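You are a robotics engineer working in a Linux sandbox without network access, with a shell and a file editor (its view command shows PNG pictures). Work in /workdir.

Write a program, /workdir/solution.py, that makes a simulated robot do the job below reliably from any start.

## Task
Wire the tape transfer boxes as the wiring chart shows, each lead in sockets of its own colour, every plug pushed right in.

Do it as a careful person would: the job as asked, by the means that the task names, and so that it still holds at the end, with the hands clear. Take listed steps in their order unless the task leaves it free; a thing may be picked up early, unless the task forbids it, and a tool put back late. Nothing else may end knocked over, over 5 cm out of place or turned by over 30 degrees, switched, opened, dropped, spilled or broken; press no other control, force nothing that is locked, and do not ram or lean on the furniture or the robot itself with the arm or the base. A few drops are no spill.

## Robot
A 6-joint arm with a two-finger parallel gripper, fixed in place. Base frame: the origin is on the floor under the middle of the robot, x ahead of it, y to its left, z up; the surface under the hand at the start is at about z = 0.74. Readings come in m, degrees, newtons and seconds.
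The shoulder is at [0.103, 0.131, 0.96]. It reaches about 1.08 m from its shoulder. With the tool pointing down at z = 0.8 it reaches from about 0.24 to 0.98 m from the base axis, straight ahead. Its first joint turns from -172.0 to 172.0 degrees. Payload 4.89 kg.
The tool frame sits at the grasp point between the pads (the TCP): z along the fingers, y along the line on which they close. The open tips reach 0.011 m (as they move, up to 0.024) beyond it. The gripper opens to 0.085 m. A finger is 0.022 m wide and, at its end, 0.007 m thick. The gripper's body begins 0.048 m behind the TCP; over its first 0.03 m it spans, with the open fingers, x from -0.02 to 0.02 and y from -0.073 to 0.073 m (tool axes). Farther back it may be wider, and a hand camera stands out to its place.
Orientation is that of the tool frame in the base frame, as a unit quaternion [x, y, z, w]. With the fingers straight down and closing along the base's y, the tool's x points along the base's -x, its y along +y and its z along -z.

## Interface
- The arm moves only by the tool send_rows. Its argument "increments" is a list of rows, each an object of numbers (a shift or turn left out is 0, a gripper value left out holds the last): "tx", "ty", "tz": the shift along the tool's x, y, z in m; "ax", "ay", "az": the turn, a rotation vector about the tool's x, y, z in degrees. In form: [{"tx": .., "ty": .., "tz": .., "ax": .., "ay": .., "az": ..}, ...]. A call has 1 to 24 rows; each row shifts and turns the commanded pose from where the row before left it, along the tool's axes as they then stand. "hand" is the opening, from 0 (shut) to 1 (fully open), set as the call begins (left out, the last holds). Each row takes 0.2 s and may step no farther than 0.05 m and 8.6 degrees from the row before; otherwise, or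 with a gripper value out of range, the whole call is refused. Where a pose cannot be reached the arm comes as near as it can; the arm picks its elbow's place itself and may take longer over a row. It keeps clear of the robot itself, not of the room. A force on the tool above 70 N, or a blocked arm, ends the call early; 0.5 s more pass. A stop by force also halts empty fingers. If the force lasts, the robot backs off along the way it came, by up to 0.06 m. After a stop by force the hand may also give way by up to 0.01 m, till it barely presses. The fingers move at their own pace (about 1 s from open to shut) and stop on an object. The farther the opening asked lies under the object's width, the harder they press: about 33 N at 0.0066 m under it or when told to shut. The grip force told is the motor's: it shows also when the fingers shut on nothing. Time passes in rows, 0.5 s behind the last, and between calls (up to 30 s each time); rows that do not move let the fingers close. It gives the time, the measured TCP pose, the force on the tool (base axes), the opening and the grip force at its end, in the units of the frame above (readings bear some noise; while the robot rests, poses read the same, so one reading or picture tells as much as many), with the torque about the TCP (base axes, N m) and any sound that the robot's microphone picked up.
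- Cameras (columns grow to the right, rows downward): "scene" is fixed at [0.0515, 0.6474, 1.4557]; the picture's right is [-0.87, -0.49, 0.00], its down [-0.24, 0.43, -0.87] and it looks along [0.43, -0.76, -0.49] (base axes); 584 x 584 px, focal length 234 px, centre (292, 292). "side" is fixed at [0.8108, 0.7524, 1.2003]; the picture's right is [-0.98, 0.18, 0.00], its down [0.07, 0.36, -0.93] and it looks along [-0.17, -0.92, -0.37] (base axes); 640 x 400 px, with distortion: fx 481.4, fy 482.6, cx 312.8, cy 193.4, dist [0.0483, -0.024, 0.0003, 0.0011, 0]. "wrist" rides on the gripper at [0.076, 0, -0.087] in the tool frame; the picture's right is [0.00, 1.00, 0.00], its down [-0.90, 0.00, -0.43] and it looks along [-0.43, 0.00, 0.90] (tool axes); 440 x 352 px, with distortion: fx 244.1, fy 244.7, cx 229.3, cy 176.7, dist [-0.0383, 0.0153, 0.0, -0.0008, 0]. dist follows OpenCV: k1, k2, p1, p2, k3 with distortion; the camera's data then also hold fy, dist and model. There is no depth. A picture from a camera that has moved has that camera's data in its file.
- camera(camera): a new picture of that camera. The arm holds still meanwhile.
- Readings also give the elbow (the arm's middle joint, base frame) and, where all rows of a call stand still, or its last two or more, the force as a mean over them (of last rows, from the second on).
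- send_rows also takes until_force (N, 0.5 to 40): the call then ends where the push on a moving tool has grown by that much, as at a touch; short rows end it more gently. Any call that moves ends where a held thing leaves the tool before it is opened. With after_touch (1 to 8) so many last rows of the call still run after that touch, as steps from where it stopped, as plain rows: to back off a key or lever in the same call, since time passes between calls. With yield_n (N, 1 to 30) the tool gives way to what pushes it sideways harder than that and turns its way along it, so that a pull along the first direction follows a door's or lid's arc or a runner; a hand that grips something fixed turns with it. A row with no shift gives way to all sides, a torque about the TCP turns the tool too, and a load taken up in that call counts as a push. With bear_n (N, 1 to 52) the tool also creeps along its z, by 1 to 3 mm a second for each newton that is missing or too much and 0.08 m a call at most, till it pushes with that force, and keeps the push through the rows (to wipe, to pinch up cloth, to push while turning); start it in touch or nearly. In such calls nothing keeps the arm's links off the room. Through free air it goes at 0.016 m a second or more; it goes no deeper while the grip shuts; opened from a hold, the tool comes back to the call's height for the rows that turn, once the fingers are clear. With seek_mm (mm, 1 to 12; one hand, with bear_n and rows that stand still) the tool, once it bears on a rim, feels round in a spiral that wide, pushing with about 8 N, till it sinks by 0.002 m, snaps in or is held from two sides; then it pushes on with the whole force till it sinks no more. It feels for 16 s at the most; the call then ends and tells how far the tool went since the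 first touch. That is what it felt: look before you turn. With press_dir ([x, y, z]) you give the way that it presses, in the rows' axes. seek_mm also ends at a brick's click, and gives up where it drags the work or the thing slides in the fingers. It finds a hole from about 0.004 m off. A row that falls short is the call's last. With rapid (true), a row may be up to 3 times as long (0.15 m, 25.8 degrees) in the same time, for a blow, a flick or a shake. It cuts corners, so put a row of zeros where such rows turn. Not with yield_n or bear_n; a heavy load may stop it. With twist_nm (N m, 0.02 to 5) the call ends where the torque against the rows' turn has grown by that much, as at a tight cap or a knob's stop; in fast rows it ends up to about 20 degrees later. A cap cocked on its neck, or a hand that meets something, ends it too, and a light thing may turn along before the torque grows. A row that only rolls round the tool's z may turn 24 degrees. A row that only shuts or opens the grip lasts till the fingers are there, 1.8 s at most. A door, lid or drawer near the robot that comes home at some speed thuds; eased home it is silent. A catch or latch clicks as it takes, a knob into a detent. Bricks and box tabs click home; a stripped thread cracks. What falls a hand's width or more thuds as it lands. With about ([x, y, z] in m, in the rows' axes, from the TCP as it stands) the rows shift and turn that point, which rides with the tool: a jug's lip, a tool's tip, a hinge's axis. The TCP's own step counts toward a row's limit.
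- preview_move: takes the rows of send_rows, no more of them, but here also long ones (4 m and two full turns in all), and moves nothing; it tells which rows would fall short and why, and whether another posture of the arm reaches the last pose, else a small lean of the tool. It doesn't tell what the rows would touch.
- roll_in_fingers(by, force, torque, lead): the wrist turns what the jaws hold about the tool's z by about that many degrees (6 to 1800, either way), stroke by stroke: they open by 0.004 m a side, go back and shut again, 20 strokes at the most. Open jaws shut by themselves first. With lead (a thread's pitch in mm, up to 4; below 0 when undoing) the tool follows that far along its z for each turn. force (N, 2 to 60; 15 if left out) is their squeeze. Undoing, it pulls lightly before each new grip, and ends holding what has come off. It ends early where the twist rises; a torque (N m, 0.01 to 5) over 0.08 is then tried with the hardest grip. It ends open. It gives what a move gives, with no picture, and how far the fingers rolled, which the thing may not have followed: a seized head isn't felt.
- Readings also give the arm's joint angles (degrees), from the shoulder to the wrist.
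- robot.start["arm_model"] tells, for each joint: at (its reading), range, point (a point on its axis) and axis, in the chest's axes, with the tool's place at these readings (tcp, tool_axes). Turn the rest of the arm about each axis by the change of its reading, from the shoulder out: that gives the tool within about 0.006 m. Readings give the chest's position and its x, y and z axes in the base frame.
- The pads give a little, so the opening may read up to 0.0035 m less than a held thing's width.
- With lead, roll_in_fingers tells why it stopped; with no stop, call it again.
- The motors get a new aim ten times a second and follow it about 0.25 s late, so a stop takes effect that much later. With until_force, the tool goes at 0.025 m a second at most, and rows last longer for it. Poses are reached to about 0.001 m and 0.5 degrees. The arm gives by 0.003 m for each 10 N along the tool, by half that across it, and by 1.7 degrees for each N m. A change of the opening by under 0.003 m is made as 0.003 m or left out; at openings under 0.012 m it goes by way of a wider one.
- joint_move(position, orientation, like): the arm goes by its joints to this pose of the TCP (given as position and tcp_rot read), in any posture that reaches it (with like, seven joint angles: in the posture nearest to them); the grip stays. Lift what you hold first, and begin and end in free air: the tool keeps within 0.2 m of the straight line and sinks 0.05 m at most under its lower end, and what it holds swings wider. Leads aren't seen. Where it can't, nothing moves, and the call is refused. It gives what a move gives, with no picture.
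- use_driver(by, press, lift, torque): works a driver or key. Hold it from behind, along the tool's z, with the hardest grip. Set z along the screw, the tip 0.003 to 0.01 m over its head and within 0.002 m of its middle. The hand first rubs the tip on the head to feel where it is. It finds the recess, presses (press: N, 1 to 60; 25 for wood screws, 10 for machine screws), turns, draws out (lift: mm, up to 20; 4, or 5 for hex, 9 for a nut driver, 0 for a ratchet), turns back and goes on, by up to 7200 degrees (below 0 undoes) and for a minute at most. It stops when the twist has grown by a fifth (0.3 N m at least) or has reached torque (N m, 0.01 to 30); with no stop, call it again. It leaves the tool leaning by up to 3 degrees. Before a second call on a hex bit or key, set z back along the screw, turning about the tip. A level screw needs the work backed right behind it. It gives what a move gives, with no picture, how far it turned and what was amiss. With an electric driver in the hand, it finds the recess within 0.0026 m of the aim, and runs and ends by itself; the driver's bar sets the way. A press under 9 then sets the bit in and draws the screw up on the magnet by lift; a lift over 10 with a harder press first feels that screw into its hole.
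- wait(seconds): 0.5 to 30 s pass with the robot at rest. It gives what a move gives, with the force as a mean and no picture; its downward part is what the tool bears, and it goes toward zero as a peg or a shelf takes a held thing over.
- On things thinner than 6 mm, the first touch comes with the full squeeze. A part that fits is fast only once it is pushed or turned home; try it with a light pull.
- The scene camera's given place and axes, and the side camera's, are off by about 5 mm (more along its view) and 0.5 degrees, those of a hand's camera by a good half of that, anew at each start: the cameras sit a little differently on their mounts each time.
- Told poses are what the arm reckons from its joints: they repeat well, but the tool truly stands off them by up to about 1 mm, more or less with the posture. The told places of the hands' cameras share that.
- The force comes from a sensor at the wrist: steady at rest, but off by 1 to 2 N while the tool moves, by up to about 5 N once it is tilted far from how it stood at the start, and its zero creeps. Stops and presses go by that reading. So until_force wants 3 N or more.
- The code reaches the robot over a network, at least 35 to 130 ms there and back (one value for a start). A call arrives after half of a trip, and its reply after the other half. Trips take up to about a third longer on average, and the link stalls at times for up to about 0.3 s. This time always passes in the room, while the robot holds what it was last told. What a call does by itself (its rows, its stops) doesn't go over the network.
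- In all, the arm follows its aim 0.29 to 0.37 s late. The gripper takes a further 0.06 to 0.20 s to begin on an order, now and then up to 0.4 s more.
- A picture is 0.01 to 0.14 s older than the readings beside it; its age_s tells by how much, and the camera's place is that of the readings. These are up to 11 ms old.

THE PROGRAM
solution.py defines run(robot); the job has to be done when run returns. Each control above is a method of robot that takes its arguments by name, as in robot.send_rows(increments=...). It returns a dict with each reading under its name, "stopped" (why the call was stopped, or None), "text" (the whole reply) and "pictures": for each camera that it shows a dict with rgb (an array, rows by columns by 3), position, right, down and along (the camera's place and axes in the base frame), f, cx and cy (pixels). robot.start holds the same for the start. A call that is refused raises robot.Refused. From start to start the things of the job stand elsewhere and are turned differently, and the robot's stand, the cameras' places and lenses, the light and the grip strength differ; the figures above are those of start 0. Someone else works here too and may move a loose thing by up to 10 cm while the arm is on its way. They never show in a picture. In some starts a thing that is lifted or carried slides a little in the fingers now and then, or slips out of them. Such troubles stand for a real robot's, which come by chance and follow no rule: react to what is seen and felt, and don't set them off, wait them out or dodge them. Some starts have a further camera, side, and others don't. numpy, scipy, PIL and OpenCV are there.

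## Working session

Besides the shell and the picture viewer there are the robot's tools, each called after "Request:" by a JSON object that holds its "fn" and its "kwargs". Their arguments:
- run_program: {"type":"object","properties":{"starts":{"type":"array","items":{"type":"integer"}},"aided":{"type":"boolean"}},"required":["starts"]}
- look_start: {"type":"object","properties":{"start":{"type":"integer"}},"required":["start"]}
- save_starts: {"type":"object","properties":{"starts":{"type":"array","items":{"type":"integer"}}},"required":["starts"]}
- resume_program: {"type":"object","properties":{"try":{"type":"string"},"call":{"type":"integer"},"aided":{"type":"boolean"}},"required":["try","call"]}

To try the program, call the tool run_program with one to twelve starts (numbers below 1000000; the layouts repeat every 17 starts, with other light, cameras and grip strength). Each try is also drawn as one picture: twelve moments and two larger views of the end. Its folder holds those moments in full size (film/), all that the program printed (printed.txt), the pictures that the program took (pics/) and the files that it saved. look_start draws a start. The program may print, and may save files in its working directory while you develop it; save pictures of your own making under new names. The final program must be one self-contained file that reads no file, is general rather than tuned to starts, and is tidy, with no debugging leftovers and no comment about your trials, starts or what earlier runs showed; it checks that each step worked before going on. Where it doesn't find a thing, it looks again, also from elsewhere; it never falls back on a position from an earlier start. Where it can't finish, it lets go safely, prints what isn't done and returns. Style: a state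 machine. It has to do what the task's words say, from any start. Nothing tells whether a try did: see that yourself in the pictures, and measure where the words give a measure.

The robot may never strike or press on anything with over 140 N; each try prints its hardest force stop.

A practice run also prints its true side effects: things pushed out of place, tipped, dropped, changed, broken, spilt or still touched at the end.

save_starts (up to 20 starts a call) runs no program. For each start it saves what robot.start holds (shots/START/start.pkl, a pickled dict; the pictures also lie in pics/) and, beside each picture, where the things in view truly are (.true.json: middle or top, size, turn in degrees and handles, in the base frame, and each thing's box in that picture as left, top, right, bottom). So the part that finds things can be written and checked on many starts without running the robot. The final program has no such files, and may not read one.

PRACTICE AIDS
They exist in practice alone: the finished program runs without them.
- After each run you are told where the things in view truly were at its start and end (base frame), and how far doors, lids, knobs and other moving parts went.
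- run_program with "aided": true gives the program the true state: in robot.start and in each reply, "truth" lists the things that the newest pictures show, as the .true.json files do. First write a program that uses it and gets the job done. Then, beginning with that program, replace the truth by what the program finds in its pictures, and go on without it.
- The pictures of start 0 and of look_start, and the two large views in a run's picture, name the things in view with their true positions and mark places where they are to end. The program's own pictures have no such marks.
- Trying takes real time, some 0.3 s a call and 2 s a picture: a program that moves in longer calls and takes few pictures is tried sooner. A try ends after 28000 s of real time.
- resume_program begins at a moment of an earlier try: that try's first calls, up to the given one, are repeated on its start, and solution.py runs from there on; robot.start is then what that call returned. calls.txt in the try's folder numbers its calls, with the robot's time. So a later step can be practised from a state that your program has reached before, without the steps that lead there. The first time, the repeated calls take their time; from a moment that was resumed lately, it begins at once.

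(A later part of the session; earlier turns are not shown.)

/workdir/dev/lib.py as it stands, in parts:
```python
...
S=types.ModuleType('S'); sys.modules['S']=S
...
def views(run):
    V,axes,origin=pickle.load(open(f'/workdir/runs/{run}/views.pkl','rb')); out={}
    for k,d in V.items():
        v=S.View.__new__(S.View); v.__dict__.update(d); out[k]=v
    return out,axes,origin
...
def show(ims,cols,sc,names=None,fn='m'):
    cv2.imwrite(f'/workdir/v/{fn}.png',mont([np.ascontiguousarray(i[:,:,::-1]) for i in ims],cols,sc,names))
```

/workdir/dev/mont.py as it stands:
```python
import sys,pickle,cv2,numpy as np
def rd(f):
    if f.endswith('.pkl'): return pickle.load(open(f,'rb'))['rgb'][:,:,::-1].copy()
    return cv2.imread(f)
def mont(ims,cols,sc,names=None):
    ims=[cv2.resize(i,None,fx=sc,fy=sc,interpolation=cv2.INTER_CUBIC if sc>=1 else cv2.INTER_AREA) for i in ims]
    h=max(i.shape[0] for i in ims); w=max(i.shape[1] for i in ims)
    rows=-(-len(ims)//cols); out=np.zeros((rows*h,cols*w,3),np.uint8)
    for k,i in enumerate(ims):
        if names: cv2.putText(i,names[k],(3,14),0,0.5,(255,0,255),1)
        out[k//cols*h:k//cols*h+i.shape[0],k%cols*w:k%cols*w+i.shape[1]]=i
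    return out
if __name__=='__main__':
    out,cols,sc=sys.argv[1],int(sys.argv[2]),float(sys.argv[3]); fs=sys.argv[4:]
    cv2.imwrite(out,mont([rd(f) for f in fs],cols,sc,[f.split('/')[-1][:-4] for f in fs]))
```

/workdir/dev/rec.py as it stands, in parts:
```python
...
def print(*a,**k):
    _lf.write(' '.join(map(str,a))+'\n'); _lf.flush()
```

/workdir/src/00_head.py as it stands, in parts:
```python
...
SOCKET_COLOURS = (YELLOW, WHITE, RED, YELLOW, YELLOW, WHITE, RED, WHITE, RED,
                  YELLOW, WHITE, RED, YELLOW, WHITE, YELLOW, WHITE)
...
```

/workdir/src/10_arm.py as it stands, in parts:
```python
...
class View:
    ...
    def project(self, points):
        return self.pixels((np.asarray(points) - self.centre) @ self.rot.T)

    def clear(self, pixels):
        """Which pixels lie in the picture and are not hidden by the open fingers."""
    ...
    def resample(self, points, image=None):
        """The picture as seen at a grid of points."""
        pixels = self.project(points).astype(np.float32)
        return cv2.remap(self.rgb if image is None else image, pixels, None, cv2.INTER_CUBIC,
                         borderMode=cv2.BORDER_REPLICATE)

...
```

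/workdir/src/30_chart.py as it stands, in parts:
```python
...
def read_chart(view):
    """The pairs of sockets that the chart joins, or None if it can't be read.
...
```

```bash
cd /workdir; cat src/20_bench.py src/30_chart.py; cat dev/rec.py dev/lib.py; tail -60 solution.py
```

```text
# ---------------------------------------------------------------- the boxes

def colour_strength(rgb):
    """How strongly each pixel shows each of the three colours."""
    r, g, b = rgb.astype(np.float32).transpose(2, 0, 1)
    low, high = np.minimum(np.minimum(r, g), b), np.maximum(np.maximum(r, g), b)
    return {YELLOW: np.minimum(r, g) - b,
            RED: r - np.maximum(g, b) - np.maximum(g - b, 0),
            WHITE: low - 0.5 * (high - low)}


def round_spots(view):
    """Small round spots of colour, placed at the sockets' height: (points, colours)."""
    points, colours = [], []
    for colour, strength in colour_strength(view.rgb).items():
        spot = cv2.GaussianBlur(strength, (0, 0), 2.2) - cv2.GaussianBlur(strength, (0, 0), 5)
        smooth = cv2.GaussianBlur(strength, (0, 0), 3)
        xx, yy, xy = (cv2.Sobel(smooth, -1, *order) for order in ((2, 0), (0, 2), (1, 1)))
        peak = (spot == cv2.dilate(spot, np.ones((9, 9)))) & (spot > (12 if colour == WHITE else 4))
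        pixels = np.argwhere(peak & (xx * yy - xy * xy > 0.13 * (xx + yy) ** 2))[:, ::-1]
        if len(pixels):
            points += list(view.on_plane(pixels, 2, SOCKET_Z)[:, :2])
            colours += [colour] * len(pixels)
    return np.array(points).reshape(-1, 2), np.array(colours)


def match_socket_row(view):
    """Find the row of sockets in a view: (sockets matched, origin, yaw), or None if in doubt."""
    points, colours = round_spots(view)
    wanted = np.array(SOCKET_COLOURS)
    same = wanted[:, None] == colours[None]
    fits = []
    for i, j in itertools.permutations(range(len(points)), 2):
        if colours[i] == WHITE or not 0.06 < np.linalg.norm(points[i] - points[j]) < 0.35:
            continue
        left = unit(points[i] - points[j])
        ahead = np.array([left[1], -left[0]])
        across, along = (points - points[i]) @ ahead, (points - points[i]) @ left
        near = np.abs(across) < 0.008
        if near.sum() < 4 or ahead @ (points[i] - view.centre[:2]) < 0:
            continue
        for k in np.flatnonzero(same[:, i]):
            miss = np.hypot(along[near] - (SOCKET_Y - SOCKET_Y[k])[:, None], across[near])
            miss = np.where(same[:, near], miss, 1.0).min(1)
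            fits.append((np.maximum(0, 1 - (miss / 0.01) ** 2).sum(), points[i] - left * SOCKET_Y[k], yaw_of(ahead)))
    if not fits:
        return None
    score, origin, yaw = max(fits, key=lambda fit: fit[0])
    rival = max((s for s, o, y in fits if np.linalg.norm(o - origin) > 0.03 or abs(wrap(y - yaw)) > 10), default=0)
    return (score, origin, yaw) if score > max(6.5, rival + 2) else None


def upright_grid(x, ys, zs):
    """Points on a plane parallel to the box fronts: a row for each z, a column for each y."""
    y, z = np.meshgrid(ys, zs)
    return np.stack([np.full_like(y, x), y, z], -1)


def see_socket(view, place, reach):
    """The pixel of the socket's hole within `reach` of `place`, or None."""
    cell, radius = 0.0004, 17
    if not view.clear(view.project(place + 0.012 * np.array([LEFT, -LEFT, UP, -UP]))).all():
        return None
    half = radius + round(reach / cell)
    steps = np.arange(-half, half + 1) * cell
    patch = view.resample(upright_grid(place[0], place[1] + steps, place[2] + steps))[..., 0].astype(np.float32)
    distance = np.hypot(*np.mgrid[-radius:radius + 1, -radius:radius + 1]).astype(np.float32)
    disc = distance <= radius
    ring = np.clip((distance - 4) / 5, 0, 1)
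    ring = (ring - ring[disc].mean()) * disc
    inner = np.s_[radius:-radius, radius:-radius]
    contrast = cv2.filter2D(patch, -1, ring / np.linalg.norm(ring))[inner]
    total, squares = (cv2.filter2D(p, -1, disc.astype(np.float32))[inner] for p in (patch, patch * patch))
    likeness = contrast / np.sqrt(squares - total ** 2 / disc.sum() + 25 * disc.sum())
    row, col = np.unravel_index(np.argmax(contrast * likeness * (likeness > 0)), contrast.shape)
    if likeness[row, col] < 0.7 or not (0 < row < len(contrast) - 1 and 0 < col < len(contrast) - 1):
        return None
    shift = [at + 0.5 * (a - c) / min(a - 2 * b + c, -1e-6) - (half - radius) for at, (a, b, c) in
             ((col, contrast[row, col - 1:col + 2]), (row, contrast[row - 1:row + 2, col]))]
    return view.project(place + cell * np.array([0.0, *shift]))


def survey_sockets(arm, views, sockets):
    """Fit the bench frame, the camera's mounting error and the sockets' places to the views.

    Sets the first two in `arm`; returns the places and how often each socket was seen.
    """
    seen = [(view, k, see_socket(view, sockets[k], 0.008)) for view in views for k in range(len(sockets))
            if np.linalg.norm(sockets[k] - view.centre) < 0.33]
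    seen = [entry for entry in seen if entry[2] is not None]

    def unpack(p):
        places = np.c_[p[26:], SOCKET_Y + p[10:26], np.full(len(sockets), SOCKET_Z)]
        return arm.axes @ turn(UP, np.degrees(p[3])), arm.origin + p[:3], p[4:10], places

    def errors(p):
        axes, origin, mount, places = unpack(p)
        for view in views:
            view.place(axes, origin, mount)
        misses = [(view.project(places[k]) - pixel) / 0.4 for view, k, pixel in seen]
        return np.r_[np.ravel(misses), p[:4] / 0.03, p[4:7] / 0.006, p[7:10] / 0.003, p[10:] / 0.002]

    fit = least_squares(errors, np.r_[np.zeros(4), arm.mount, np.zeros(2 * len(sockets))],
                        loss="soft_l1", x_scale=0.002).x
    miss = np.linalg.norm(errors(fit)[:2 * len(seen)].reshape(-1, 2), axis=1)
    axes, origin, arm.mount, places = unpack(fit)
    arm.set_frame(axes, origin)
    return places, np.bincount(np.array([k for _, k, _ in seen], int)[miss < 4], minlength=len(sockets))


# ---------------------------------------------------------------- the wiring chart

def shifted(image, columns):
    out = np.zeros_like(image)
    out[:, :image.shape[1] - columns] = image[:, columns:]
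    return out


def read_chart(view):
    """The pairs of sockets that the chart joins, or None if it can't be read.

    The chart draws the socket row to scale, and a line that drops from each socket's dot,
    runs across and rises to its partner. It is read at a pixel to the millimetre.
    """
    chart = view.resample(upright_grid(CHART_X, np.arange(0.55, -0.35, -0.001), np.arange(0.36, 0.08, -0.001)))
    dot = cv2.getStructuringElement(cv2.MORPH_ELLIPSE, (7, 7))
    dots = {}
    for colour, strength in colour_strength(chart).items():
        solid = cv2.morphologyEx(strength, cv2.MORPH_OPEN, dot)
        dots[colour] = np.sqrt(np.maximum(cv2.GaussianBlur(solid, (0, 0), 3) - cv2.GaussianBlur(solid, (0, 0), 8), 0))
    best = (0.0, None, None)
    for scale in np.arange(520, 800, 2):
        offsets = np.round((SOCKET_Y[0] - SOCKET_Y) * scale).astype(int)
        fit = sum(shifted(dots[colour], offset) for colour, offset in zip(SOCKET_COLOURS, offsets))[:-110]
        row, first = np.unravel_index(np.argmax(fit), fit.shape)
        if fit[row, first] > best[0] and first + offsets[-1] < fit.shape[1]:
            best = (fit[row, first], row, first + offsets)
    _, row, columns = best
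    if row is None or sum(dots[colour][row, at] > 2 for colour, at in zip(SOCKET_COLOURS, columns)) < 14:
        return None

    blue = cv2.GaussianBlur(chart[..., 2].astype(np.float32), (0, 0), 0.7)
    paper = cv2.morphologyEx(blue, cv2.MORPH_CLOSE, np.ones((15, 15)))
    ink = cv2.dilate(1 - blue / (paper + 1), np.ones((7, 7)))[row + 22:] > 0.11
    depths = [int(np.argmin(ink[:, at])) - 6 for at in columns]
    pairs = [(i, j) for i, j in itertools.combinations(range(len(columns)), 2)
             if SOCKET_COLOURS[i] == SOCKET_COLOURS[j] and min(depths[i], depths[j]) >= 0
             and abs(depths[i] - depths[j]) <= 4 and ink[(depths[i] + depths[j]) // 2, columns[i]:columns[j]].all()]
    return pairs if sorted(k for pair in pairs for k in pair) == list(range(len(columns))) else None


import pickle as _pk, time as _tm
class _Rec:
    def __init__(s,r):
        s._r=r; s.start=r.start; s.Refused=r.Refused; s.f=open('log.pkl','wb'); _pk.dump(('start',{},r.start),s.f); s.n=0
    def __getattr__(s,name):
        fn=getattr(s._r,name)
        def call(**kw):
            out=fn(**kw); s.n+=1; _pk.dump((name,kw,out),s.f); s.f.flush(); return out
        return call
_lf=open('log.txt','w')
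def print(*a,**k):
    _lf.write(' '.join(map(str,a))+'\n'); _lf.flush()
import sys,glob,pickle,types,cv2,numpy as np
sys.path.insert(0,'/workdir/dev')
from mont import mont
S=types.ModuleType('S'); sys.modules['S']=S
exec(compile(''.join(open(f).read() for f in sorted(glob.glob('/workdir/src/*.py'))),'S','exec'),S.__dict__)
def views(run):
    V,axes,origin=pickle.load(open(f'/workdir/runs/{run}/views.pkl','rb')); out={}
    for k,d in V.items():
        v=S.View.__new__(S.View); v.__dict__.update(d); out[k]=v
    return out,axes,origin
def log(run):
    out=[]
    with open(f'/workdir/runs/{run}/log.pkl','rb') as f:
        while True:
            try: out.append(pickle.load(f))
            except Exception: return out
def show(ims,cols,sc,names=None,fn='m'):
    cv2.imwrite(f'/workdir/v/{fn}.png',mont([np.ascontiguousarray(i[:,:,::-1]) for i in ims],cols,sc,names))
    dots = {}
    for colour, strength in colour_strength(chart).items():
        solid = cv2.morphologyEx(strength, cv2.MORPH_OPEN, dot)
        dots[colour] = np.sqrt(np.maximum(cv2.GaussianBlur(solid, (0, 0), 3) - cv2.GaussianBlur(solid, (0, 0), 8), 0))
    best = (0.0, None, None)
    for scale in np.arange(520, 800, 2):
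        offsets = np.round((SOCKET_Y[0] - SOCKET_Y) * scale).astype(int)
        fit = sum(shifted(dots[colour], offset) for colour, offset in zip(SOCKET_COLOURS, offsets))[:-110]
        row, first = np.unravel_index(np.argmax(fit), fit.shape)
        if fit[row, first] > best[0] and first + offsets[-1] < fit.shape[1]:
            best = (fit[row, first], row, first + offsets)
    _, row, columns = best
    if row is None or sum(dots[colour][row, at] > 2 for colour, at in zip(SOCKET_COLOURS, columns)) < 14:
        return None

    blue = cv2.GaussianBlur(chart[..., 2].astype(np.float32), (0, 0), 0.7)
    paper = cv2.morphologyEx(blue, cv2.MORPH_CLOSE, np.ones((15, 15)))
    ink = cv2.dilate(1 - blue / (paper + 1), np.ones((7, 7)))[row + 22:] > 0.11
    depths = [int(np.argmin(ink[:, at])) - 6 for at in columns]
    pairs = [(i, j) for i, j in itertools.combinations(range(len(columns)), 2)
             if SOCKET_COLOURS[i] == SOCKET_COLOURS[j] and min(depths[i], depths[j]) >= 0
             and abs(depths[i] - depths[j]) <= 4 and ink[(depths[i] + depths[j]) // 2, columns[i]:columns[j]].all()]
    return pairs if sorted(k for pair in pairs for k in pair) == list(range(len(columns))) else None


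import pickle as _pk, time as _tm
class _Rec:
    def __init__(s,r):
        s._r=r; s.start=r.start; s.Refused=r.Refused; s.f=open('log.pkl','wb'); _pk.dump(('start',{},r.start),s.f); s.n=0
    def __getattr__(s,name):
        fn=getattr(s._r,name)
        def call(**kw):
            out=fn(**kw); s.n+=1; _pk.dump((name,kw,out),s.f); s.f.flush(); return out
        return call
_lf=open('log.txt','w')
def print(*a,**k):
    _lf.write(' '.join(map(str,a))+'\n'); _lf.flush()
def run(robot):
    robot=_Rec(robot); arm=Arm(robot)
    fit=match_socket_row(arm.view(robot.start['pictures']['wrist']))
    home=arm.position
    for yaw in (0,-50,50,-100,100):
        if fit: break
        arm.move((home,tool_axes(yaw,20))); fit=match_socket_row(arm.view()); print('look',yaw,fit)
    print(fit)
    arm.set_frame(turn(UP,fit[2]),np.r_[fit[1],BENCH_TOP])
    V={}
    def look(name,t,dist,yaw,pitch):
        V[name]=arm.look_at(t,dist,yaw,pitch); print(name,np.round(arm.position,3),np.round((arm.position-arm.aim)*1000,1),arm.reply['joint angles'],arm.reply['time'],arm.reply['stopped'])
    for k,(y,yaw,pitch,dist) in enumerate([(0.42,25,50,0.22),(0.33,-15,62,0.2),(0.18,25,42,0.22),(0.03,-25,55,0.2),(-0.13,25,60,0.22),(-0.22,-20,45,0.22)]):
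        look(f's{k}',(0,y,0.05),dist,yaw,pitch)
    s=np.c_[np.zeros(16),SOCKET_Y,np.full(16,0.04)]
    for it in range(2): s,n=survey_sockets(arm,list(V.values()),s)
    print('cal',arm.origin,yaw_of(arm.axes[:,0]),np.degrees(arm.mount[:3]),arm.mount[3:]*1000,n)
    look('chart',(0.135,0.11,0.26),0.39,0,86); print('chart',read_chart(V['chart']))
    for k,y in enumerate([-0.28,-0.10,0.08,0.26,0.44]):
        look(f't{k}',(-0.08,y,0),0.38,0,14)
    for k,y in enumerate([0.3,0.24,-0.12,-0.18]):
        look(f'c{k}',(-0.07,y,0),0.2,0,25)
    _pk.dump(({k:v.__dict__ for k,v in V.items()},arm.axes,arm.origin),open('views.pkl','wb'))
```

```bash
cd /workdir; for d in runs/009_start*; do echo $d; cat $d/log.txt | cut -c1-220; done
```

```text
runs/009_start11
(np.float64(13.298263423767033), array([ 0.76299297, -0.38131454]), -45.03014799352053)
s0 [-0.059  0.393  0.143] [-1.3 -0.1 -0.3] [-11.1, 59.9, 0.0, 46.4, 130.5, 93.5, 8.1] 3.7 None
s1 [-0.063  0.347  0.12 ] [-1.2  0.   0.3] [-7.0, 60.6, 0.0, 52.6, 137.2, 118.3, 46.7] 5.9 None
s2 [-0.046  0.159  0.151] [-0.6  0.3 -0.3] [-26.8, 43.2, 0.0, 73.3, 132.8, 88.0, -6.5] 8.1 None
s3 [-0.051  0.053  0.127] [-1.  -0.   0.7] [-27.6, 40.9, 0.0, 87.3, 151.2, 109.4, 38.5] 10.5 None
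s4 [-0.072 -0.163  0.132] [-0.4 -0.1  0.7] [-58.0, 30.7, 0.0, 109.7, 168.9, 69.5, -32.7] 12.9 None
s5 [-0.052 -0.201  0.149] [-0.1 -0.   0.2] [-52.2, 31.4, 0.0, 96.1, 146.6, 94.2, 11.9] 15.1 None
cal [ 0.76891291 -0.38290684  0.73821848] -45.00490615064569 [0.16448412 0.1170622  0.14937794] [-0.3815109   0.41173125 -1.16032579] [2 2 2 2 3 2 3 2 2 2 2 3 2 2 2 1]
chart [-0.142  0.11   0.311] [-0.9 -0.1  0.2] [-20.2, 25.0, 0.0, 106.9, 190.1, 111.7, 12.8] 18.5 None
chart [(0, 3), (1, 5), (2, 6), (4, 9), (7, 10), (8, 11), (12, 14), (13, 15)]
t0 [-0.115 -0.28   0.269] [-0.5  0.   0.5] [-60.0, 29.5, 0.0, 70.2, 88.5, 92.7, -14.7] 21.5 None
t1 [-0.116 -0.099  0.269] [-0.7  1.   0.6] [-45.2, 31.0, 0.0, 67.8, 87.3, 90.0, -0.2] 23.6 None
t2 [-0.116  0.081  0.268] [-1.   1.  -0.2] [-31.2, 39.3, 0.0, 54.4, 82.5, 87.2, 13.6] 25.4 None
t3 [-0.116  0.238  0.267] [-0.8  0.9  0.2] [-21.8, 52.2, 0.0, 32.5, 75.7, 81.1, 22.0] 27.2 None
t4 [-0.116  0.349  0.252] [-1.3  0.8 -0.1] [-18.6, 58.5, 0.0, 26.4, 83.0, 67.4, 23.9] 28.8 None
c0 [-0.081  0.301  0.093] [-1.4  0.5 -0.5] [-16.4, 63.2, 0.0, 38.1, 100.8, 89.7, 28.6] 30.5 None
c1 [-0.08   0.24   0.093] [-0.8  0.1 -0.2] [-20.1, 56.6, 0.0, 51.1, 107.2, 89.7, 25.0] 31.9 None
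c2 [-0.08  -0.12   0.094] [-0.3 -0.   0.9] [-46.9, 38.5, 0.0, 85.2, 123.1, 90.0, -1.9] 34.5 None
c3 [-0.08  -0.179  0.094] [-0.6  0.5 -0. ] [-51.9, 37.7, 0.0, 86.7, 123.9, 90.1, -6.8] 35.9 None
runs/009_start15
(np.float64(6.905708511973842), array([ 0.66109899, -0.34652077]), -45.19519008039795)
s0 [-0.058  0.393  0.144] [-0.6 -0.3  0.6] [-9.9, 45.2, 0.0, 74.8, 144.3, 94.1, 9.4] 4.7 None
s1 [-0.062  0.347  0.12 ] [-0.1  0.   1.1] [-5.3, 47.7, 0.0, 78.6, 149.6, 119.4, 48.9] 7.0 None
s2 [-0.045  0.159  0.152] [-0.3  0.1  0.2] [-28.2, 30.5, 0.0, 95.7, 142.7, 87.7, -7.8] 9.2 None
s3 [-0.049  0.053  0.127] [ 0.3 -0.3  0.4] [-29.3, 30.2, 0.0, 107.4, 161.0, 108.6, 36.9] 11.7 None
s4 [-0.071 -0.163  0.132] [0.6 0.2 0.4] [-66.3, 21.1, 0.0, 126.0, 172.8, 65.8, -40.5] 14.1 None
s5 [-0.052 -0.201  0.149] [0.1 0.5 0.1] [-58.6, 20.7, 0.0, 113.6, 153.8, 92.0, 6.1] 16.4 None
cal [ 0.66338531 -0.3471479   0.73931155] -44.91719148502719 [ 0.07768769 -0.02743988  0.15747919] [-1.73637111  0.86046538 -0.28956045] [1 2 2 2 3 2 3 2 2 2 2 3 3 2 2 1]
chart [-0.141  0.11   0.311] [-0.2 -0.3  0.3] [-21.0, 12.8, 0.0, 124.9, 195.8, 110.5, 12.4] 19.9 None
chart [(0, 3), (1, 5), (2, 6), (4, 9), (7, 10), (8, 11), (12, 14), (13, 15)]
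t0 [-0.114 -0.28   0.268] [ 0.6 -0.2 -0. ] [-67.0, 16.8, 0.0, 88.5, 94.6, 93.9, -21.8] 22.9 None
t1 [-0.115 -0.1    0.268] [0.3 0.4 0.2] [-50.0, 16.4, 0.0, 88.9, 93.9, 91.0, -5.0] 24.9 None
t2 [-0.115  0.08   0.269] [-0.5  0.3  0.8] [-33.4, 22.8, 0.0, 80.1, 91.7, 87.7, 11.3] 26.9 None
t3 [-0.115  0.26   0.269] [-0.6  0.4  1. ] [-19.2, 35.7, 0.0, 60.4, 85.8, 85.1, 25.3] 28.8 None
t4 [-0.116  0.416  0.268] [-0.9 -0.3  0.6] [-10.6, 51.9, 0.0, 33.2, 78.4, 79.5, 33.2] 30.8 None
c0 [-0.079  0.3    0.095] [-0.1  0.5  1.3] [-16.2, 45.6, 0.0, 71.8, 117.3, 89.5, 28.6] 32.9 None
c1 [-0.079  0.24   0.094] [-0.   0.2  0.7] [-20.4, 41.2, 0.0, 80.1, 121.1, 89.5, 24.3] 34.3 None
c2 [-0.079 -0.12   0.094] [0.7 0.3 0.4] [-52.2, 26.9, 0.0, 105.2, 131.7, 89.7, -7.5] 37.0 None
c3 [-0.079 -0.18   0.094] [0.4 0.5 0.4] [-58.0, 26.6, 0.0, 105.8, 131.9, 89.7, -13.3] 38.4 None
runs/009_start16
(np.float64(13.217455333122784), array([ 0.66087396, -0.34584496]), -45.10360093553607)
s0 [-0.058  0.394  0.143] [-0.8  0.3 -0.7] [-9.8, 45.3, 0.0, 74.7, 144.1, 94.3, 9.5] 3.0 None
s1 [-0.062  0.347  0.119] [-0.2  0.3 -0.6] [-5.3, 47.7, 0.0, 78.7, 149.4, 119.0, 48.6] 5.2 None
s2 [-0.045  0.159  0.152] [-0.   0.5  0.3] [-28.1, 30.4, 0.0, 95.8, 142.8, 87.6, -7.7] 7.3 None
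s3 [-0.05   0.053  0.126] [ 0.2  0.2 -0.1] [-29.2, 30.2, 0.0, 107.3, 160.4, 108.7, 37.0] 9.6 None
s4 [-0.072 -0.163  0.132] [-0.3  0.4  0.3] [-66.2, 21.0, 0.0, 126.1, 172.5, 65.9, -40.7] 11.9 None
s5 [-0.052 -0.201  0.149] [-0.2  0.3  0.4] [-58.4, 20.6, 0.0, 113.7, 154.0, 92.4, 6.0] 14.0 None
cal [ 0.66352366 -0.34783861  0.73994949] -44.99075324584214 [0.11381426 0.1428347  0.01039384] [-0.23839411  1.97343466 -4.26545786] [2 2 2 2 3 2 3 2 2 2 2 3 3 2 2 1]
chart [-0.142  0.111  0.31 ] [-0.8  0.7 -0.2] [-20.8, 13.0, 0.0, 124.8, 196.1, 110.8, 12.2] 17.3 None
chart [(0, 3), (1, 5), (2, 6), (4, 9), (7, 10), (8, 11), (12, 14), (13, 15)]
t0 [-0.115 -0.28   0.269] [0.  0.4 0.2] [-66.9, 16.8, 0.0, 88.4, 94.5, 94.2, -21.6] 20.4 None
t1 [-0.115 -0.099  0.268] [-0.3  0.5 -0.2] [-50.0, 16.4, 0.0, 88.8, 93.7, 91.0, -5.1] 22.3 None
t2 [-0.115  0.081  0.269] [-0.2  0.9  0.2] [-33.3, 22.9, 0.0, 79.7, 91.4, 87.7, 11.2] 24.2 None
t3 [-0.116  0.26   0.268] [-1.   0.5 -0.5] [-19.2, 35.8, 0.0, 60.3, 85.7, 85.0, 25.1] 26.1 None
t4 [-0.116  0.418  0.267] [-1.1  1.1 -0.4] [-10.5, 52.3, 0.0, 32.5, 78.0, 79.5, 33.1] 27.8 None
c0 [-0.08   0.3    0.094] [-0.4  0.3  0. ] [-16.1, 45.9, 0.0, 71.4, 116.8, 89.7, 28.7] 29.7 None
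c1 [-0.079  0.241  0.093] [ 0.   0.7 -0.2] [-20.3, 41.5, 0.0, 79.6, 120.6, 89.8, 24.5] 31.1 None
c2 [-0.079 -0.119  0.093] [ 0.5  0.7 -0.2] [-52.0, 27.0, 0.0, 105.1, 131.6, 90.0, -7.2] 33.6 None
c3 [-0.079 -0.18   0.094] [0.4 0.5 0.6] [-57.9, 26.6, 0.0, 105.6, 131.7, 90.1, -13.0] 34.9 None
runs/009_start3
(np.float64(7.101388230214086), array([ 0.69430964, -0.24358318]), -45.18991143794694)
s0 [-0.058  0.393  0.143] [-0.7 -0.4 -1.2] [-1.9, 50.5, 0.0, 64.8, 138.5, 97.3, 16.8] 3.7 None
s1 [-0.061  0.347  0.119] [ 0.1  0.4 -0.4] [2.6, 52.6, 0.0, 67.5, 139.2, 121.7, 57.2] 5.8 None
s2 [-0.045  0.16   0.151] [ 0.3  0.6 -0.7] [-18.4, 32.1, 0.0, 92.9, 141.4, 90.4, 1.6] 8.0 None
s3 [-0.05   0.054  0.126] [ 0.   0.4 -0.5] [-18.5, 30.8, 0.0, 105.2, 155.5, 112.8, 47.7] 10.4 None
s4 [-0.071 -0.164  0.131] [ 0.5 -0.4 -0.4] [-55.9, 17.8, 0.0, 133.2, 180.0, 70.6, -30.8] 12.7 None
s5 [-0.052 -0.201  0.148] [ 0.1  0.4 -0.7] [-48.6, 16.4, 0.0, 119.8, 154.8, 95.5, 15.5] 14.9 None
cal [ 0.6983505  -0.24170446  0.7388544 ] -44.983600678235874 [-0.01978627 -0.33379322 -0.02253413] [-0.38791591 -0.06550853 -4.79444874] [2 2 2 2 3 2 3 2 2 2 2 3 3 2 2 1]
chart [-0.141  0.111  0.31 ] [ 0.2  0.6 -0.3] [-6.1, 16.8, 0.0, 118.7, 189.5, 123.2, 21.5] 18.3 None
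chart None
t0 [-0.115 -0.28   0.267] [ 0.1  0.4 -0.9] [-58.9, 9.2, 0.0, 98.1, 95.9, 92.7, -13.6] 21.3 None
t1 [-0.115 -0.099  0.268] [-0.2  0.5 -0.7] [-40.2, 13.0, 0.0, 93.4, 94.7, 89.1, 4.7] 23.3 None
t2 [-0.115  0.081  0.268] [-0.1  1.  -0.5] [-23.6, 23.5, 0.0, 79.3, 91.9, 85.9, 21.0] 25.0 None
t3 [-0.115  0.261  0.267] [-0.4  0.9 -0.9] [-10.7, 40.2, 0.0, 53.4, 84.0, 83.5, 33.7] 27.0 None
t4 [-0.116  0.394  0.264] [-0.7  0.7 -0.5] [-5.4, 53.3, 0.0, 32.8, 83.3, 75.2, 38.3] 28.7 None
c0 [-0.079  0.3    0.093] [-0.1  0.4 -0.5] [-7.9, 50.0, 0.0, 63.8, 113.6, 89.6, 37.0] 30.6 None
c1 [-0.079  0.24   0.093] [-0.1  0.1 -0.2] [-11.6, 44.4, 0.0, 74.4, 118.6, 89.6, 33.3] 32.0 None
c2 [-0.079 -0.119  0.093] [ 0.3  0.6 -0.7] [-42.3, 23.8, 0.0, 110.6, 134.0, 89.7, 2.6] 34.5 None
c3 [-0.079 -0.179  0.093] [ 0.2  0.6 -0.6] [-48.6, 22.4, 0.0, 112.9, 134.8, 89.8, -3.7] 35.9 None
runs/009_start7
(np.float64(14.008373263264668), array([ 0.69542777, -0.17251751]), -45.14416688983986)
s0 [-0.058  0.393  0.144] [-0.9  0.1 -0.2] [3.4, 52.2, 0.0, 61.1, 136.0, 99.5, 21.5] 3.4 None
s1 [-0.062  0.347  0.12 ] [-0.5  0.6  0.4] [7.9, 54.6, 0.0, 62.7, 133.0, 123.7, 63.0] 5.5 None
s2 [-0.045  0.159  0.152] [-0.5  0.   0.2] [-12.4, 31.4, 0.0, 93.9, 141.7, 91.8, 7.4] 7.5 None
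s3 [-0.05   0.053  0.126] [-0.1  0.1 -0.2] [-11.7, 30.0, 0.0, 105.6, 152.2, 114.8, 54.8] 9.8 None
s4 [-0.071 -0.164  0.132] [ 0.1 -0.4  0.8] [-49.2, 14.6, 0.0, 139.1, 184.7, 74.0, -24.9] 12.1 None
s5 [-0.051 -0.201  0.149] [0.4 0.1 0.1] [-42.5, 12.3, 0.0, 125.4, 156.1, 97.1, 21.3] 14.2 None
cal [ 0.69759297 -0.17130752  0.73855357] -45.0757434113693 [0.05970566 0.31109099 0.05025441] [2.4099306  3.52561182 9.00624881] [1 2 2 2 2 2 3 3 2 2 2 3 3 3 2 1]
chart [-0.141  0.11   0.311] [-0.5 -0.1  0.6] [2.6, 17.4, 0.0, 116.6, 183.9, 129.9, 28.4] 17.6 None
chart [(0, 3), (1, 5), (2, 6), (4, 9), (7, 10), (8, 11), (12, 14), (13, 15)]
t0 [-0.115 -0.28   0.269] [0.3 0.2 0.8] [-54.7, 2.5, 0.0, 105.3, 96.4, 91.8, -9.4] 20.6 None
t1 [-0.115 -0.099  0.269] [0.  1.2 0.5] [-34.4, 9.1, 0.0, 98.1, 95.8, 87.9, 10.5] 22.5 None
t2 [-0.114  0.081  0.268] [ 0.4  1.  -0.1] [-17.8, 21.9, 0.0, 81.7, 93.4, 84.8, 26.8] 24.4 None
t3 [-0.115  0.261  0.269] [-0.1  0.9  0.3] [-5.5, 40.5, 0.0, 52.9, 84.4, 82.8, 39.0] 26.1 None
t4 [-0.115  0.394  0.265] [-0.1  0.6  0.4] [-0.6, 55.2, 0.0, 29.4, 83.1, 74.8, 43.3] 27.6 None
c0 [-0.079  0.301  0.094] [0.1 0.7 0.2] [-2.8, 50.8, 0.0, 62.3, 112.8, 89.6, 42.2] 29.5 None
c1 [-0.08   0.241  0.094] [-0.2  0.7  0.3] [-6.2, 44.6, 0.0, 74.0, 118.3, 89.5, 38.8] 30.8 None
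c2 [-0.079 -0.119  0.094] [ 0.5  0.7 -0.1] [-36.5, 20.5, 0.0, 115.7, 135.8, 89.7, 8.5] 33.3 None
c3 [-0.079 -0.179  0.094] [0.5 0.7 0.2] [-43.2, 18.3, 0.0, 119.0, 136.8, 89.7, 1.8] 34.6 None
runs/009_start8
(np.float64(12.4258831322061), array([ 0.73643527, -0.27923306]), -44.856258982667335)
s0 [-0.057  0.393  0.143] [-0.  -0.3 -0.6] [-4.2, 55.8, 0.0, 54.5, 134.1, 96.7, 14.5] 4.7 None
s1 [-0.061  0.347  0.119] [0.9 0.1 0.2] [0.0, 57.5, 0.0, 58.4, 136.6, 121.2, 54.1] 6.9 None
s2 [-0.045  0.159  0.152] [ 0.1 -0.   0.4] [-20.2, 37.2, 0.0, 84.0, 137.8, 89.9, -0.1] 9.0 None
s3 [-0.049  0.053  0.127] [ 0.5 -0.4  0.2] [-20.5, 35.5, 0.0, 96.7, 152.4, 112.0, 45.7] 11.4 None
s4 [-0.07  -0.164  0.132] [ 1.  -0.3  0.5] [-54.1, 23.1, 0.0, 124.2, 177.2, 71.3, -29.4] 13.7 None
s5 [-0.051 -0.201  0.149] [0.3 0.  0.4] [-47.8, 22.4, 0.0, 110.7, 152.0, 95.8, 16.3] 15.8 None
cal [ 0.73346854 -0.27847806  0.73896803] -45.070247638039 [-0.05756765 -0.1270877  -0.18435124] [-1.65302292 -2.15194415  0.79605666] [2 2 2 2 3 2 3 2 2 2 2 2 3 2 2 1]
chart [-0.141  0.11   0.311] [0.1 0.1 0.2] [-9.9, 20.5, 0.0, 113.5, 189.5, 120.2, 18.8] 19.2 None
chart [(0, 3), (1, 5), (2, 6), (4, 9), (7, 10), (8, 11), (12, 14), (13, 15)]
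t0 [-0.114 -0.28   0.268] [ 0.8 -0.4  0. ] [-57.8, 15.8, 0.0, 89.7, 94.3, 92.5, -12.5] 22.3 None
t1 [-0.114 -0.1    0.268] [ 0.6 -0.2 -0.2] [-40.7, 19.3, 0.0, 85.0, 93.0, 89.2, 4.3] 24.3 None
t2 [-0.114  0.08   0.268] [0.3 0.5 0.1] [-25.3, 29.3, 0.0, 70.5, 89.1, 86.2, 19.5] 26.2 None
t3 [-0.114  0.26   0.268] [ 0.4  0.1 -0.4] [-12.8, 47.0, 0.0, 41.4, 78.7, 84.0, 31.7] 28.1 None
t4 [-0.115  0.371  0.259] [-0.3  0.1 -0.5] [-9.9, 54.0, 0.0, 33.2, 86.0, 71.5, 33.4] 29.6 None
c0 [-0.079  0.3    0.093] [ 0.5 -0.3 -0.5] [-10.1, 55.5, 0.0, 53.2, 108.2, 89.8, 34.9] 31.6 None
c1 [-0.078  0.24   0.094] [ 1.1 -0.2  0.1] [-13.7, 49.4, 0.0, 64.8, 113.7, 89.8, 31.3] 32.9 None
c2 [-0.078 -0.12   0.094] [ 0.8 -0.3  0.4] [-42.6, 29.0, 0.0, 101.8, 130.2, 90.1, 2.4] 35.4 None
c3 [-0.078 -0.18   0.094] [ 0.8 -0.2  0.2] [-48.3, 27.7, 0.0, 104.0, 131.2, 90.2, -3.3] 36.8 None
```

```bash
cd /workdir; cat > dev/t1.py <<'E'
from lib import *
ims=[];names=[]
for s in (3,7):
    V,ax,o=views(f'009_start{s}')
    ims.append(V['chart'].rgb); names.append(f'chart{s}')
show(ims,2,2,names)
E
cd dev; python t1.py
```

```text
(no output)
```

View /workdir/v/m.png

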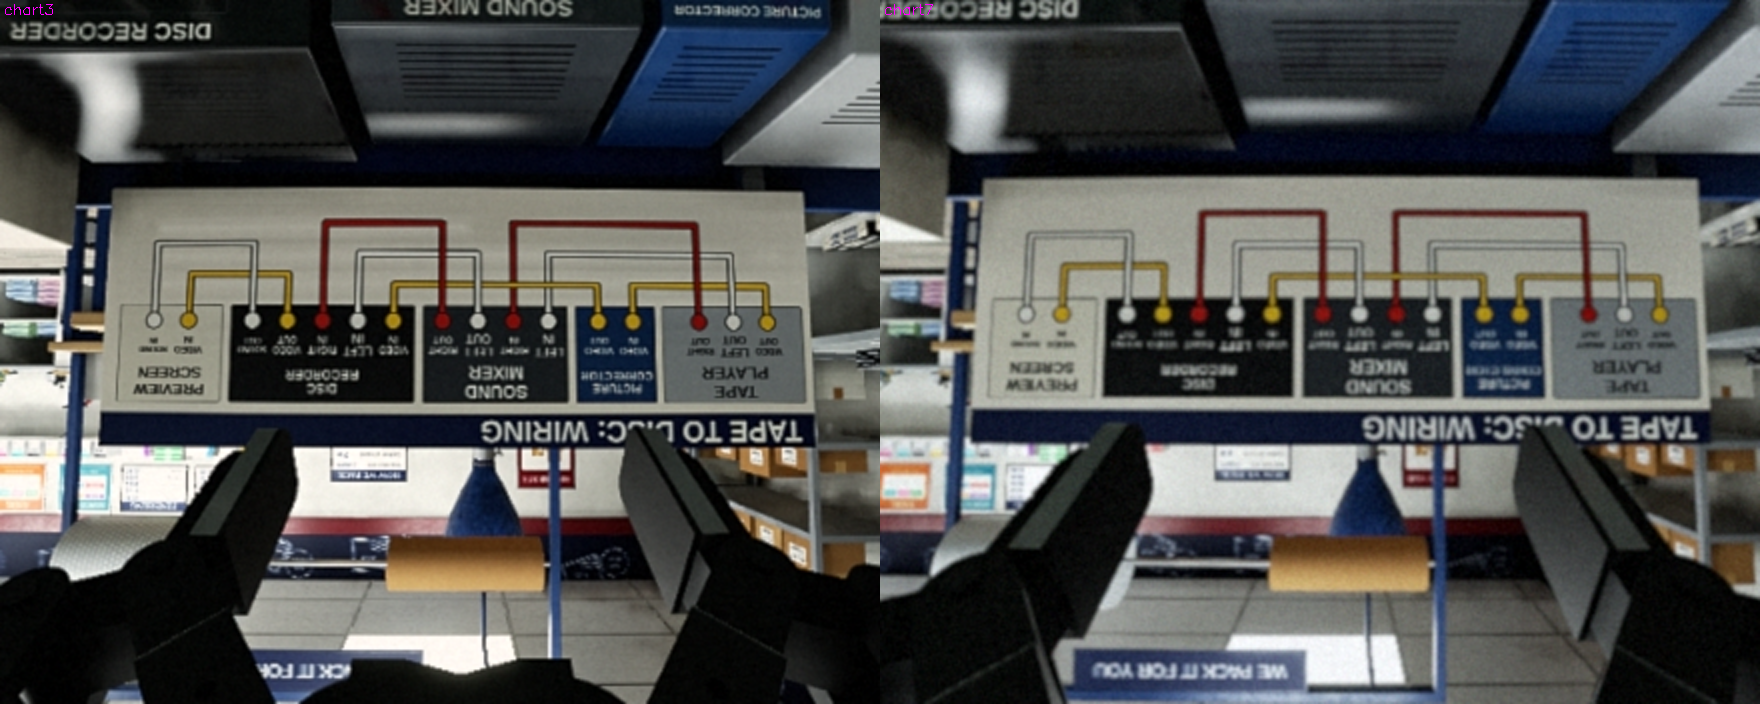

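```bash
cd /workdir; cat > dev/t1.py <<'E'
from lib import *
import itertools
V,ax,o=views('009_start3')
src=open('/workdir/src/30_chart.py').read().replace("    pairs = [(i","    print(row,columns,depths); global DBG; DBG=(chart,ink)\n    pairs = [(i").replace("    return pairs if","    print(pairs)\n    return pairs if").replace("    if row is None or","    print([round(float(dots[colour][row, at]),1) for colour, at in zip(SOCKET_COLOURS, columns)])\n    if row is None or")
exec(src,S.__dict__)
print(S.read_chart(V['chart']))
c,ink=S.DBG
im=np.zeros_like(c); im[-len(ink):]=ink[...,None]*255
show([c,im],1,1.5)
E
cd dev; python t1.py
```

```text
[7.4, 6.8, 7.1, 8.5, 8.5, 8.8, 7.4, 8.8, 7.3, 7.5, 9.0, 7.0, 7.4, 9.0, 6.5, 4.3]
129 [183 212 241 296 325 365 394 423 452 492 521 550 579 607 660 689] [10, 35, 62, 9, 9, 35, 61, 36, 61, 10, 42, 61, 18, 44, 18, 44]
[(0, 3), (1, 5), (2, 6), (4, 9), (8, 11), (12, 14), (13, 15)]
None
```

View /workdir/v/m.png

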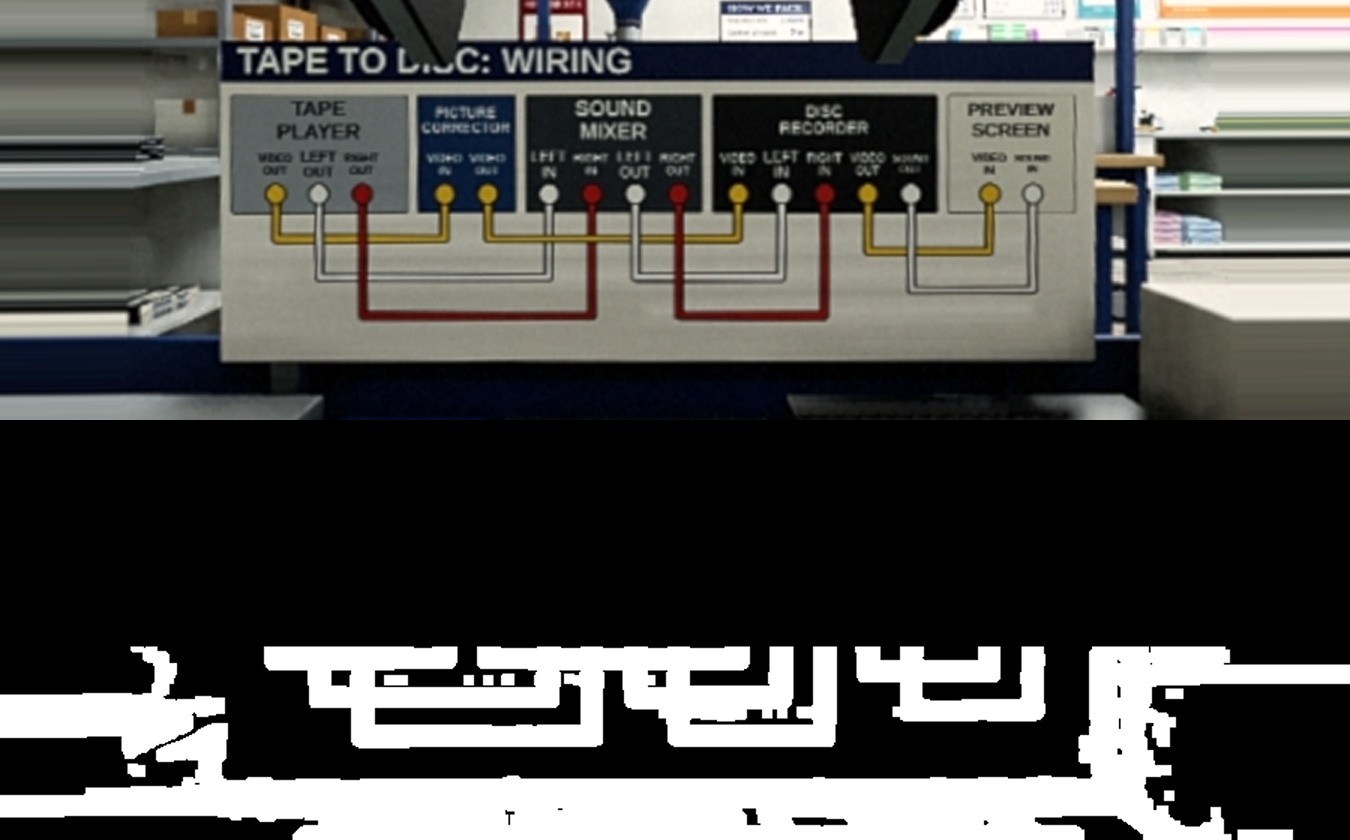

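```bash
cd /workdir; python - <<'E'
s=open('src/30_chart.py').read()
i=s.index("    ink = cv2.dilate(")
s=s[:i]+'''    darkness = cv2.dilate(1 - blue / (paper + 1), np.ones((7, 7)))[row + 22:]
    for ink in (darkness > level for level in (0.16, 0.11, 0.22, 0.08)):
        depths = [int(np.argmin(ink[:, at])) - 6 for at in columns]
        pairs = [(i, j) for i, j in itertools.combinations(range(len(columns)), 2)
                 if SOCKET_COLOURS[i] == SOCKET_COLOURS[j] and min(depths[i], depths[j]) >= 0
                 and abs(depths[i] - depths[j]) <= 4 and ink[(depths[i] + depths[j]) // 2, columns[i]:columns[j]].all()]
        if sorted(k for pair in pairs for k in pair) == list(range(len(columns))):
            return pairs
    return None
'''
open('src/30_chart.py','w').write(s)
E
cat > dev/t1.py <<'E'
from lib import *
import os
for r in sorted(os.listdir('/workdir/runs')):
    if r[:3] in('008','009'):
        V,ax,o=views(r); print(r,S.read_chart(V['chart']))
ims=[];names=[]
def top(v,z=0.004,cell=0.001):
    x,y=np.meshgrid(np.arange(0.03,-0.36,-cell),np.arange(0.58,-0.45,-cell),indexing='ij')
    P=np.stack([x,y,np.full_like(x,z)],-1); px=v.project(P)
    return v.resample(P),v.clear(px),P
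for s in (3,7,16):
    V,ax,o=views(f'009_start{s}')
    acc=0;w=0
    for k in range(5):
        v=V[f't{k}']; im,ok,P=top(v)
        ww=ok*np.exp(-((P[...,1]-[-0.28,-0.10,0.08,0.26,0.44][k])/0.03)**2/8)+1e-30
        acc=acc+im*ww[...,None]; w=w+ww
    ims.append((acc/w[...,None]).astype(np.uint8)); names.append(str(s))
show(ims,1,1.4,names)
E
cd dev; python t1.py
```

```text
008_start0 [(0, 3), (1, 5), (2, 6), (4, 9), (7, 10), (8, 11), (12, 14), (13, 15)]
008_start13 [(0, 3), (1, 5), (2, 6), (4, 9), (7, 10), (8, 11), (12, 14), (13, 15)]
008_start5 [(0, 3), (1, 5), (2, 6), (4, 9), (7, 10), (8, 11), (12, 14), (13, 15)]
009_start11 [(0, 3), (1, 5), (2, 6), (4, 9), (7, 10), (8, 11), (12, 14), (13, 15)]
009_start15 [(0, 3), (1, 5), (2, 6), (4, 9), (7, 10), (8, 11), (12, 14), (13, 15)]
009_start16 [(0, 3), (1, 5), (2, 6), (4, 9), (7, 10), (8, 11), (12, 14), (13, 15)]
009_start3 [(0, 3), (1, 5), (2, 6), (4, 9), (7, 10), (8, 11), (12, 14), (13, 15)]
009_start7 [(0, 3), (1, 5), (2, 6), (4, 9), (7, 10), (8, 11), (12, 14), (13, 15)]
009_start8 [(0, 3), (1, 5), (2, 6), (4, 9), (7, 10), (8, 11), (12, 14), (13, 15)]
```

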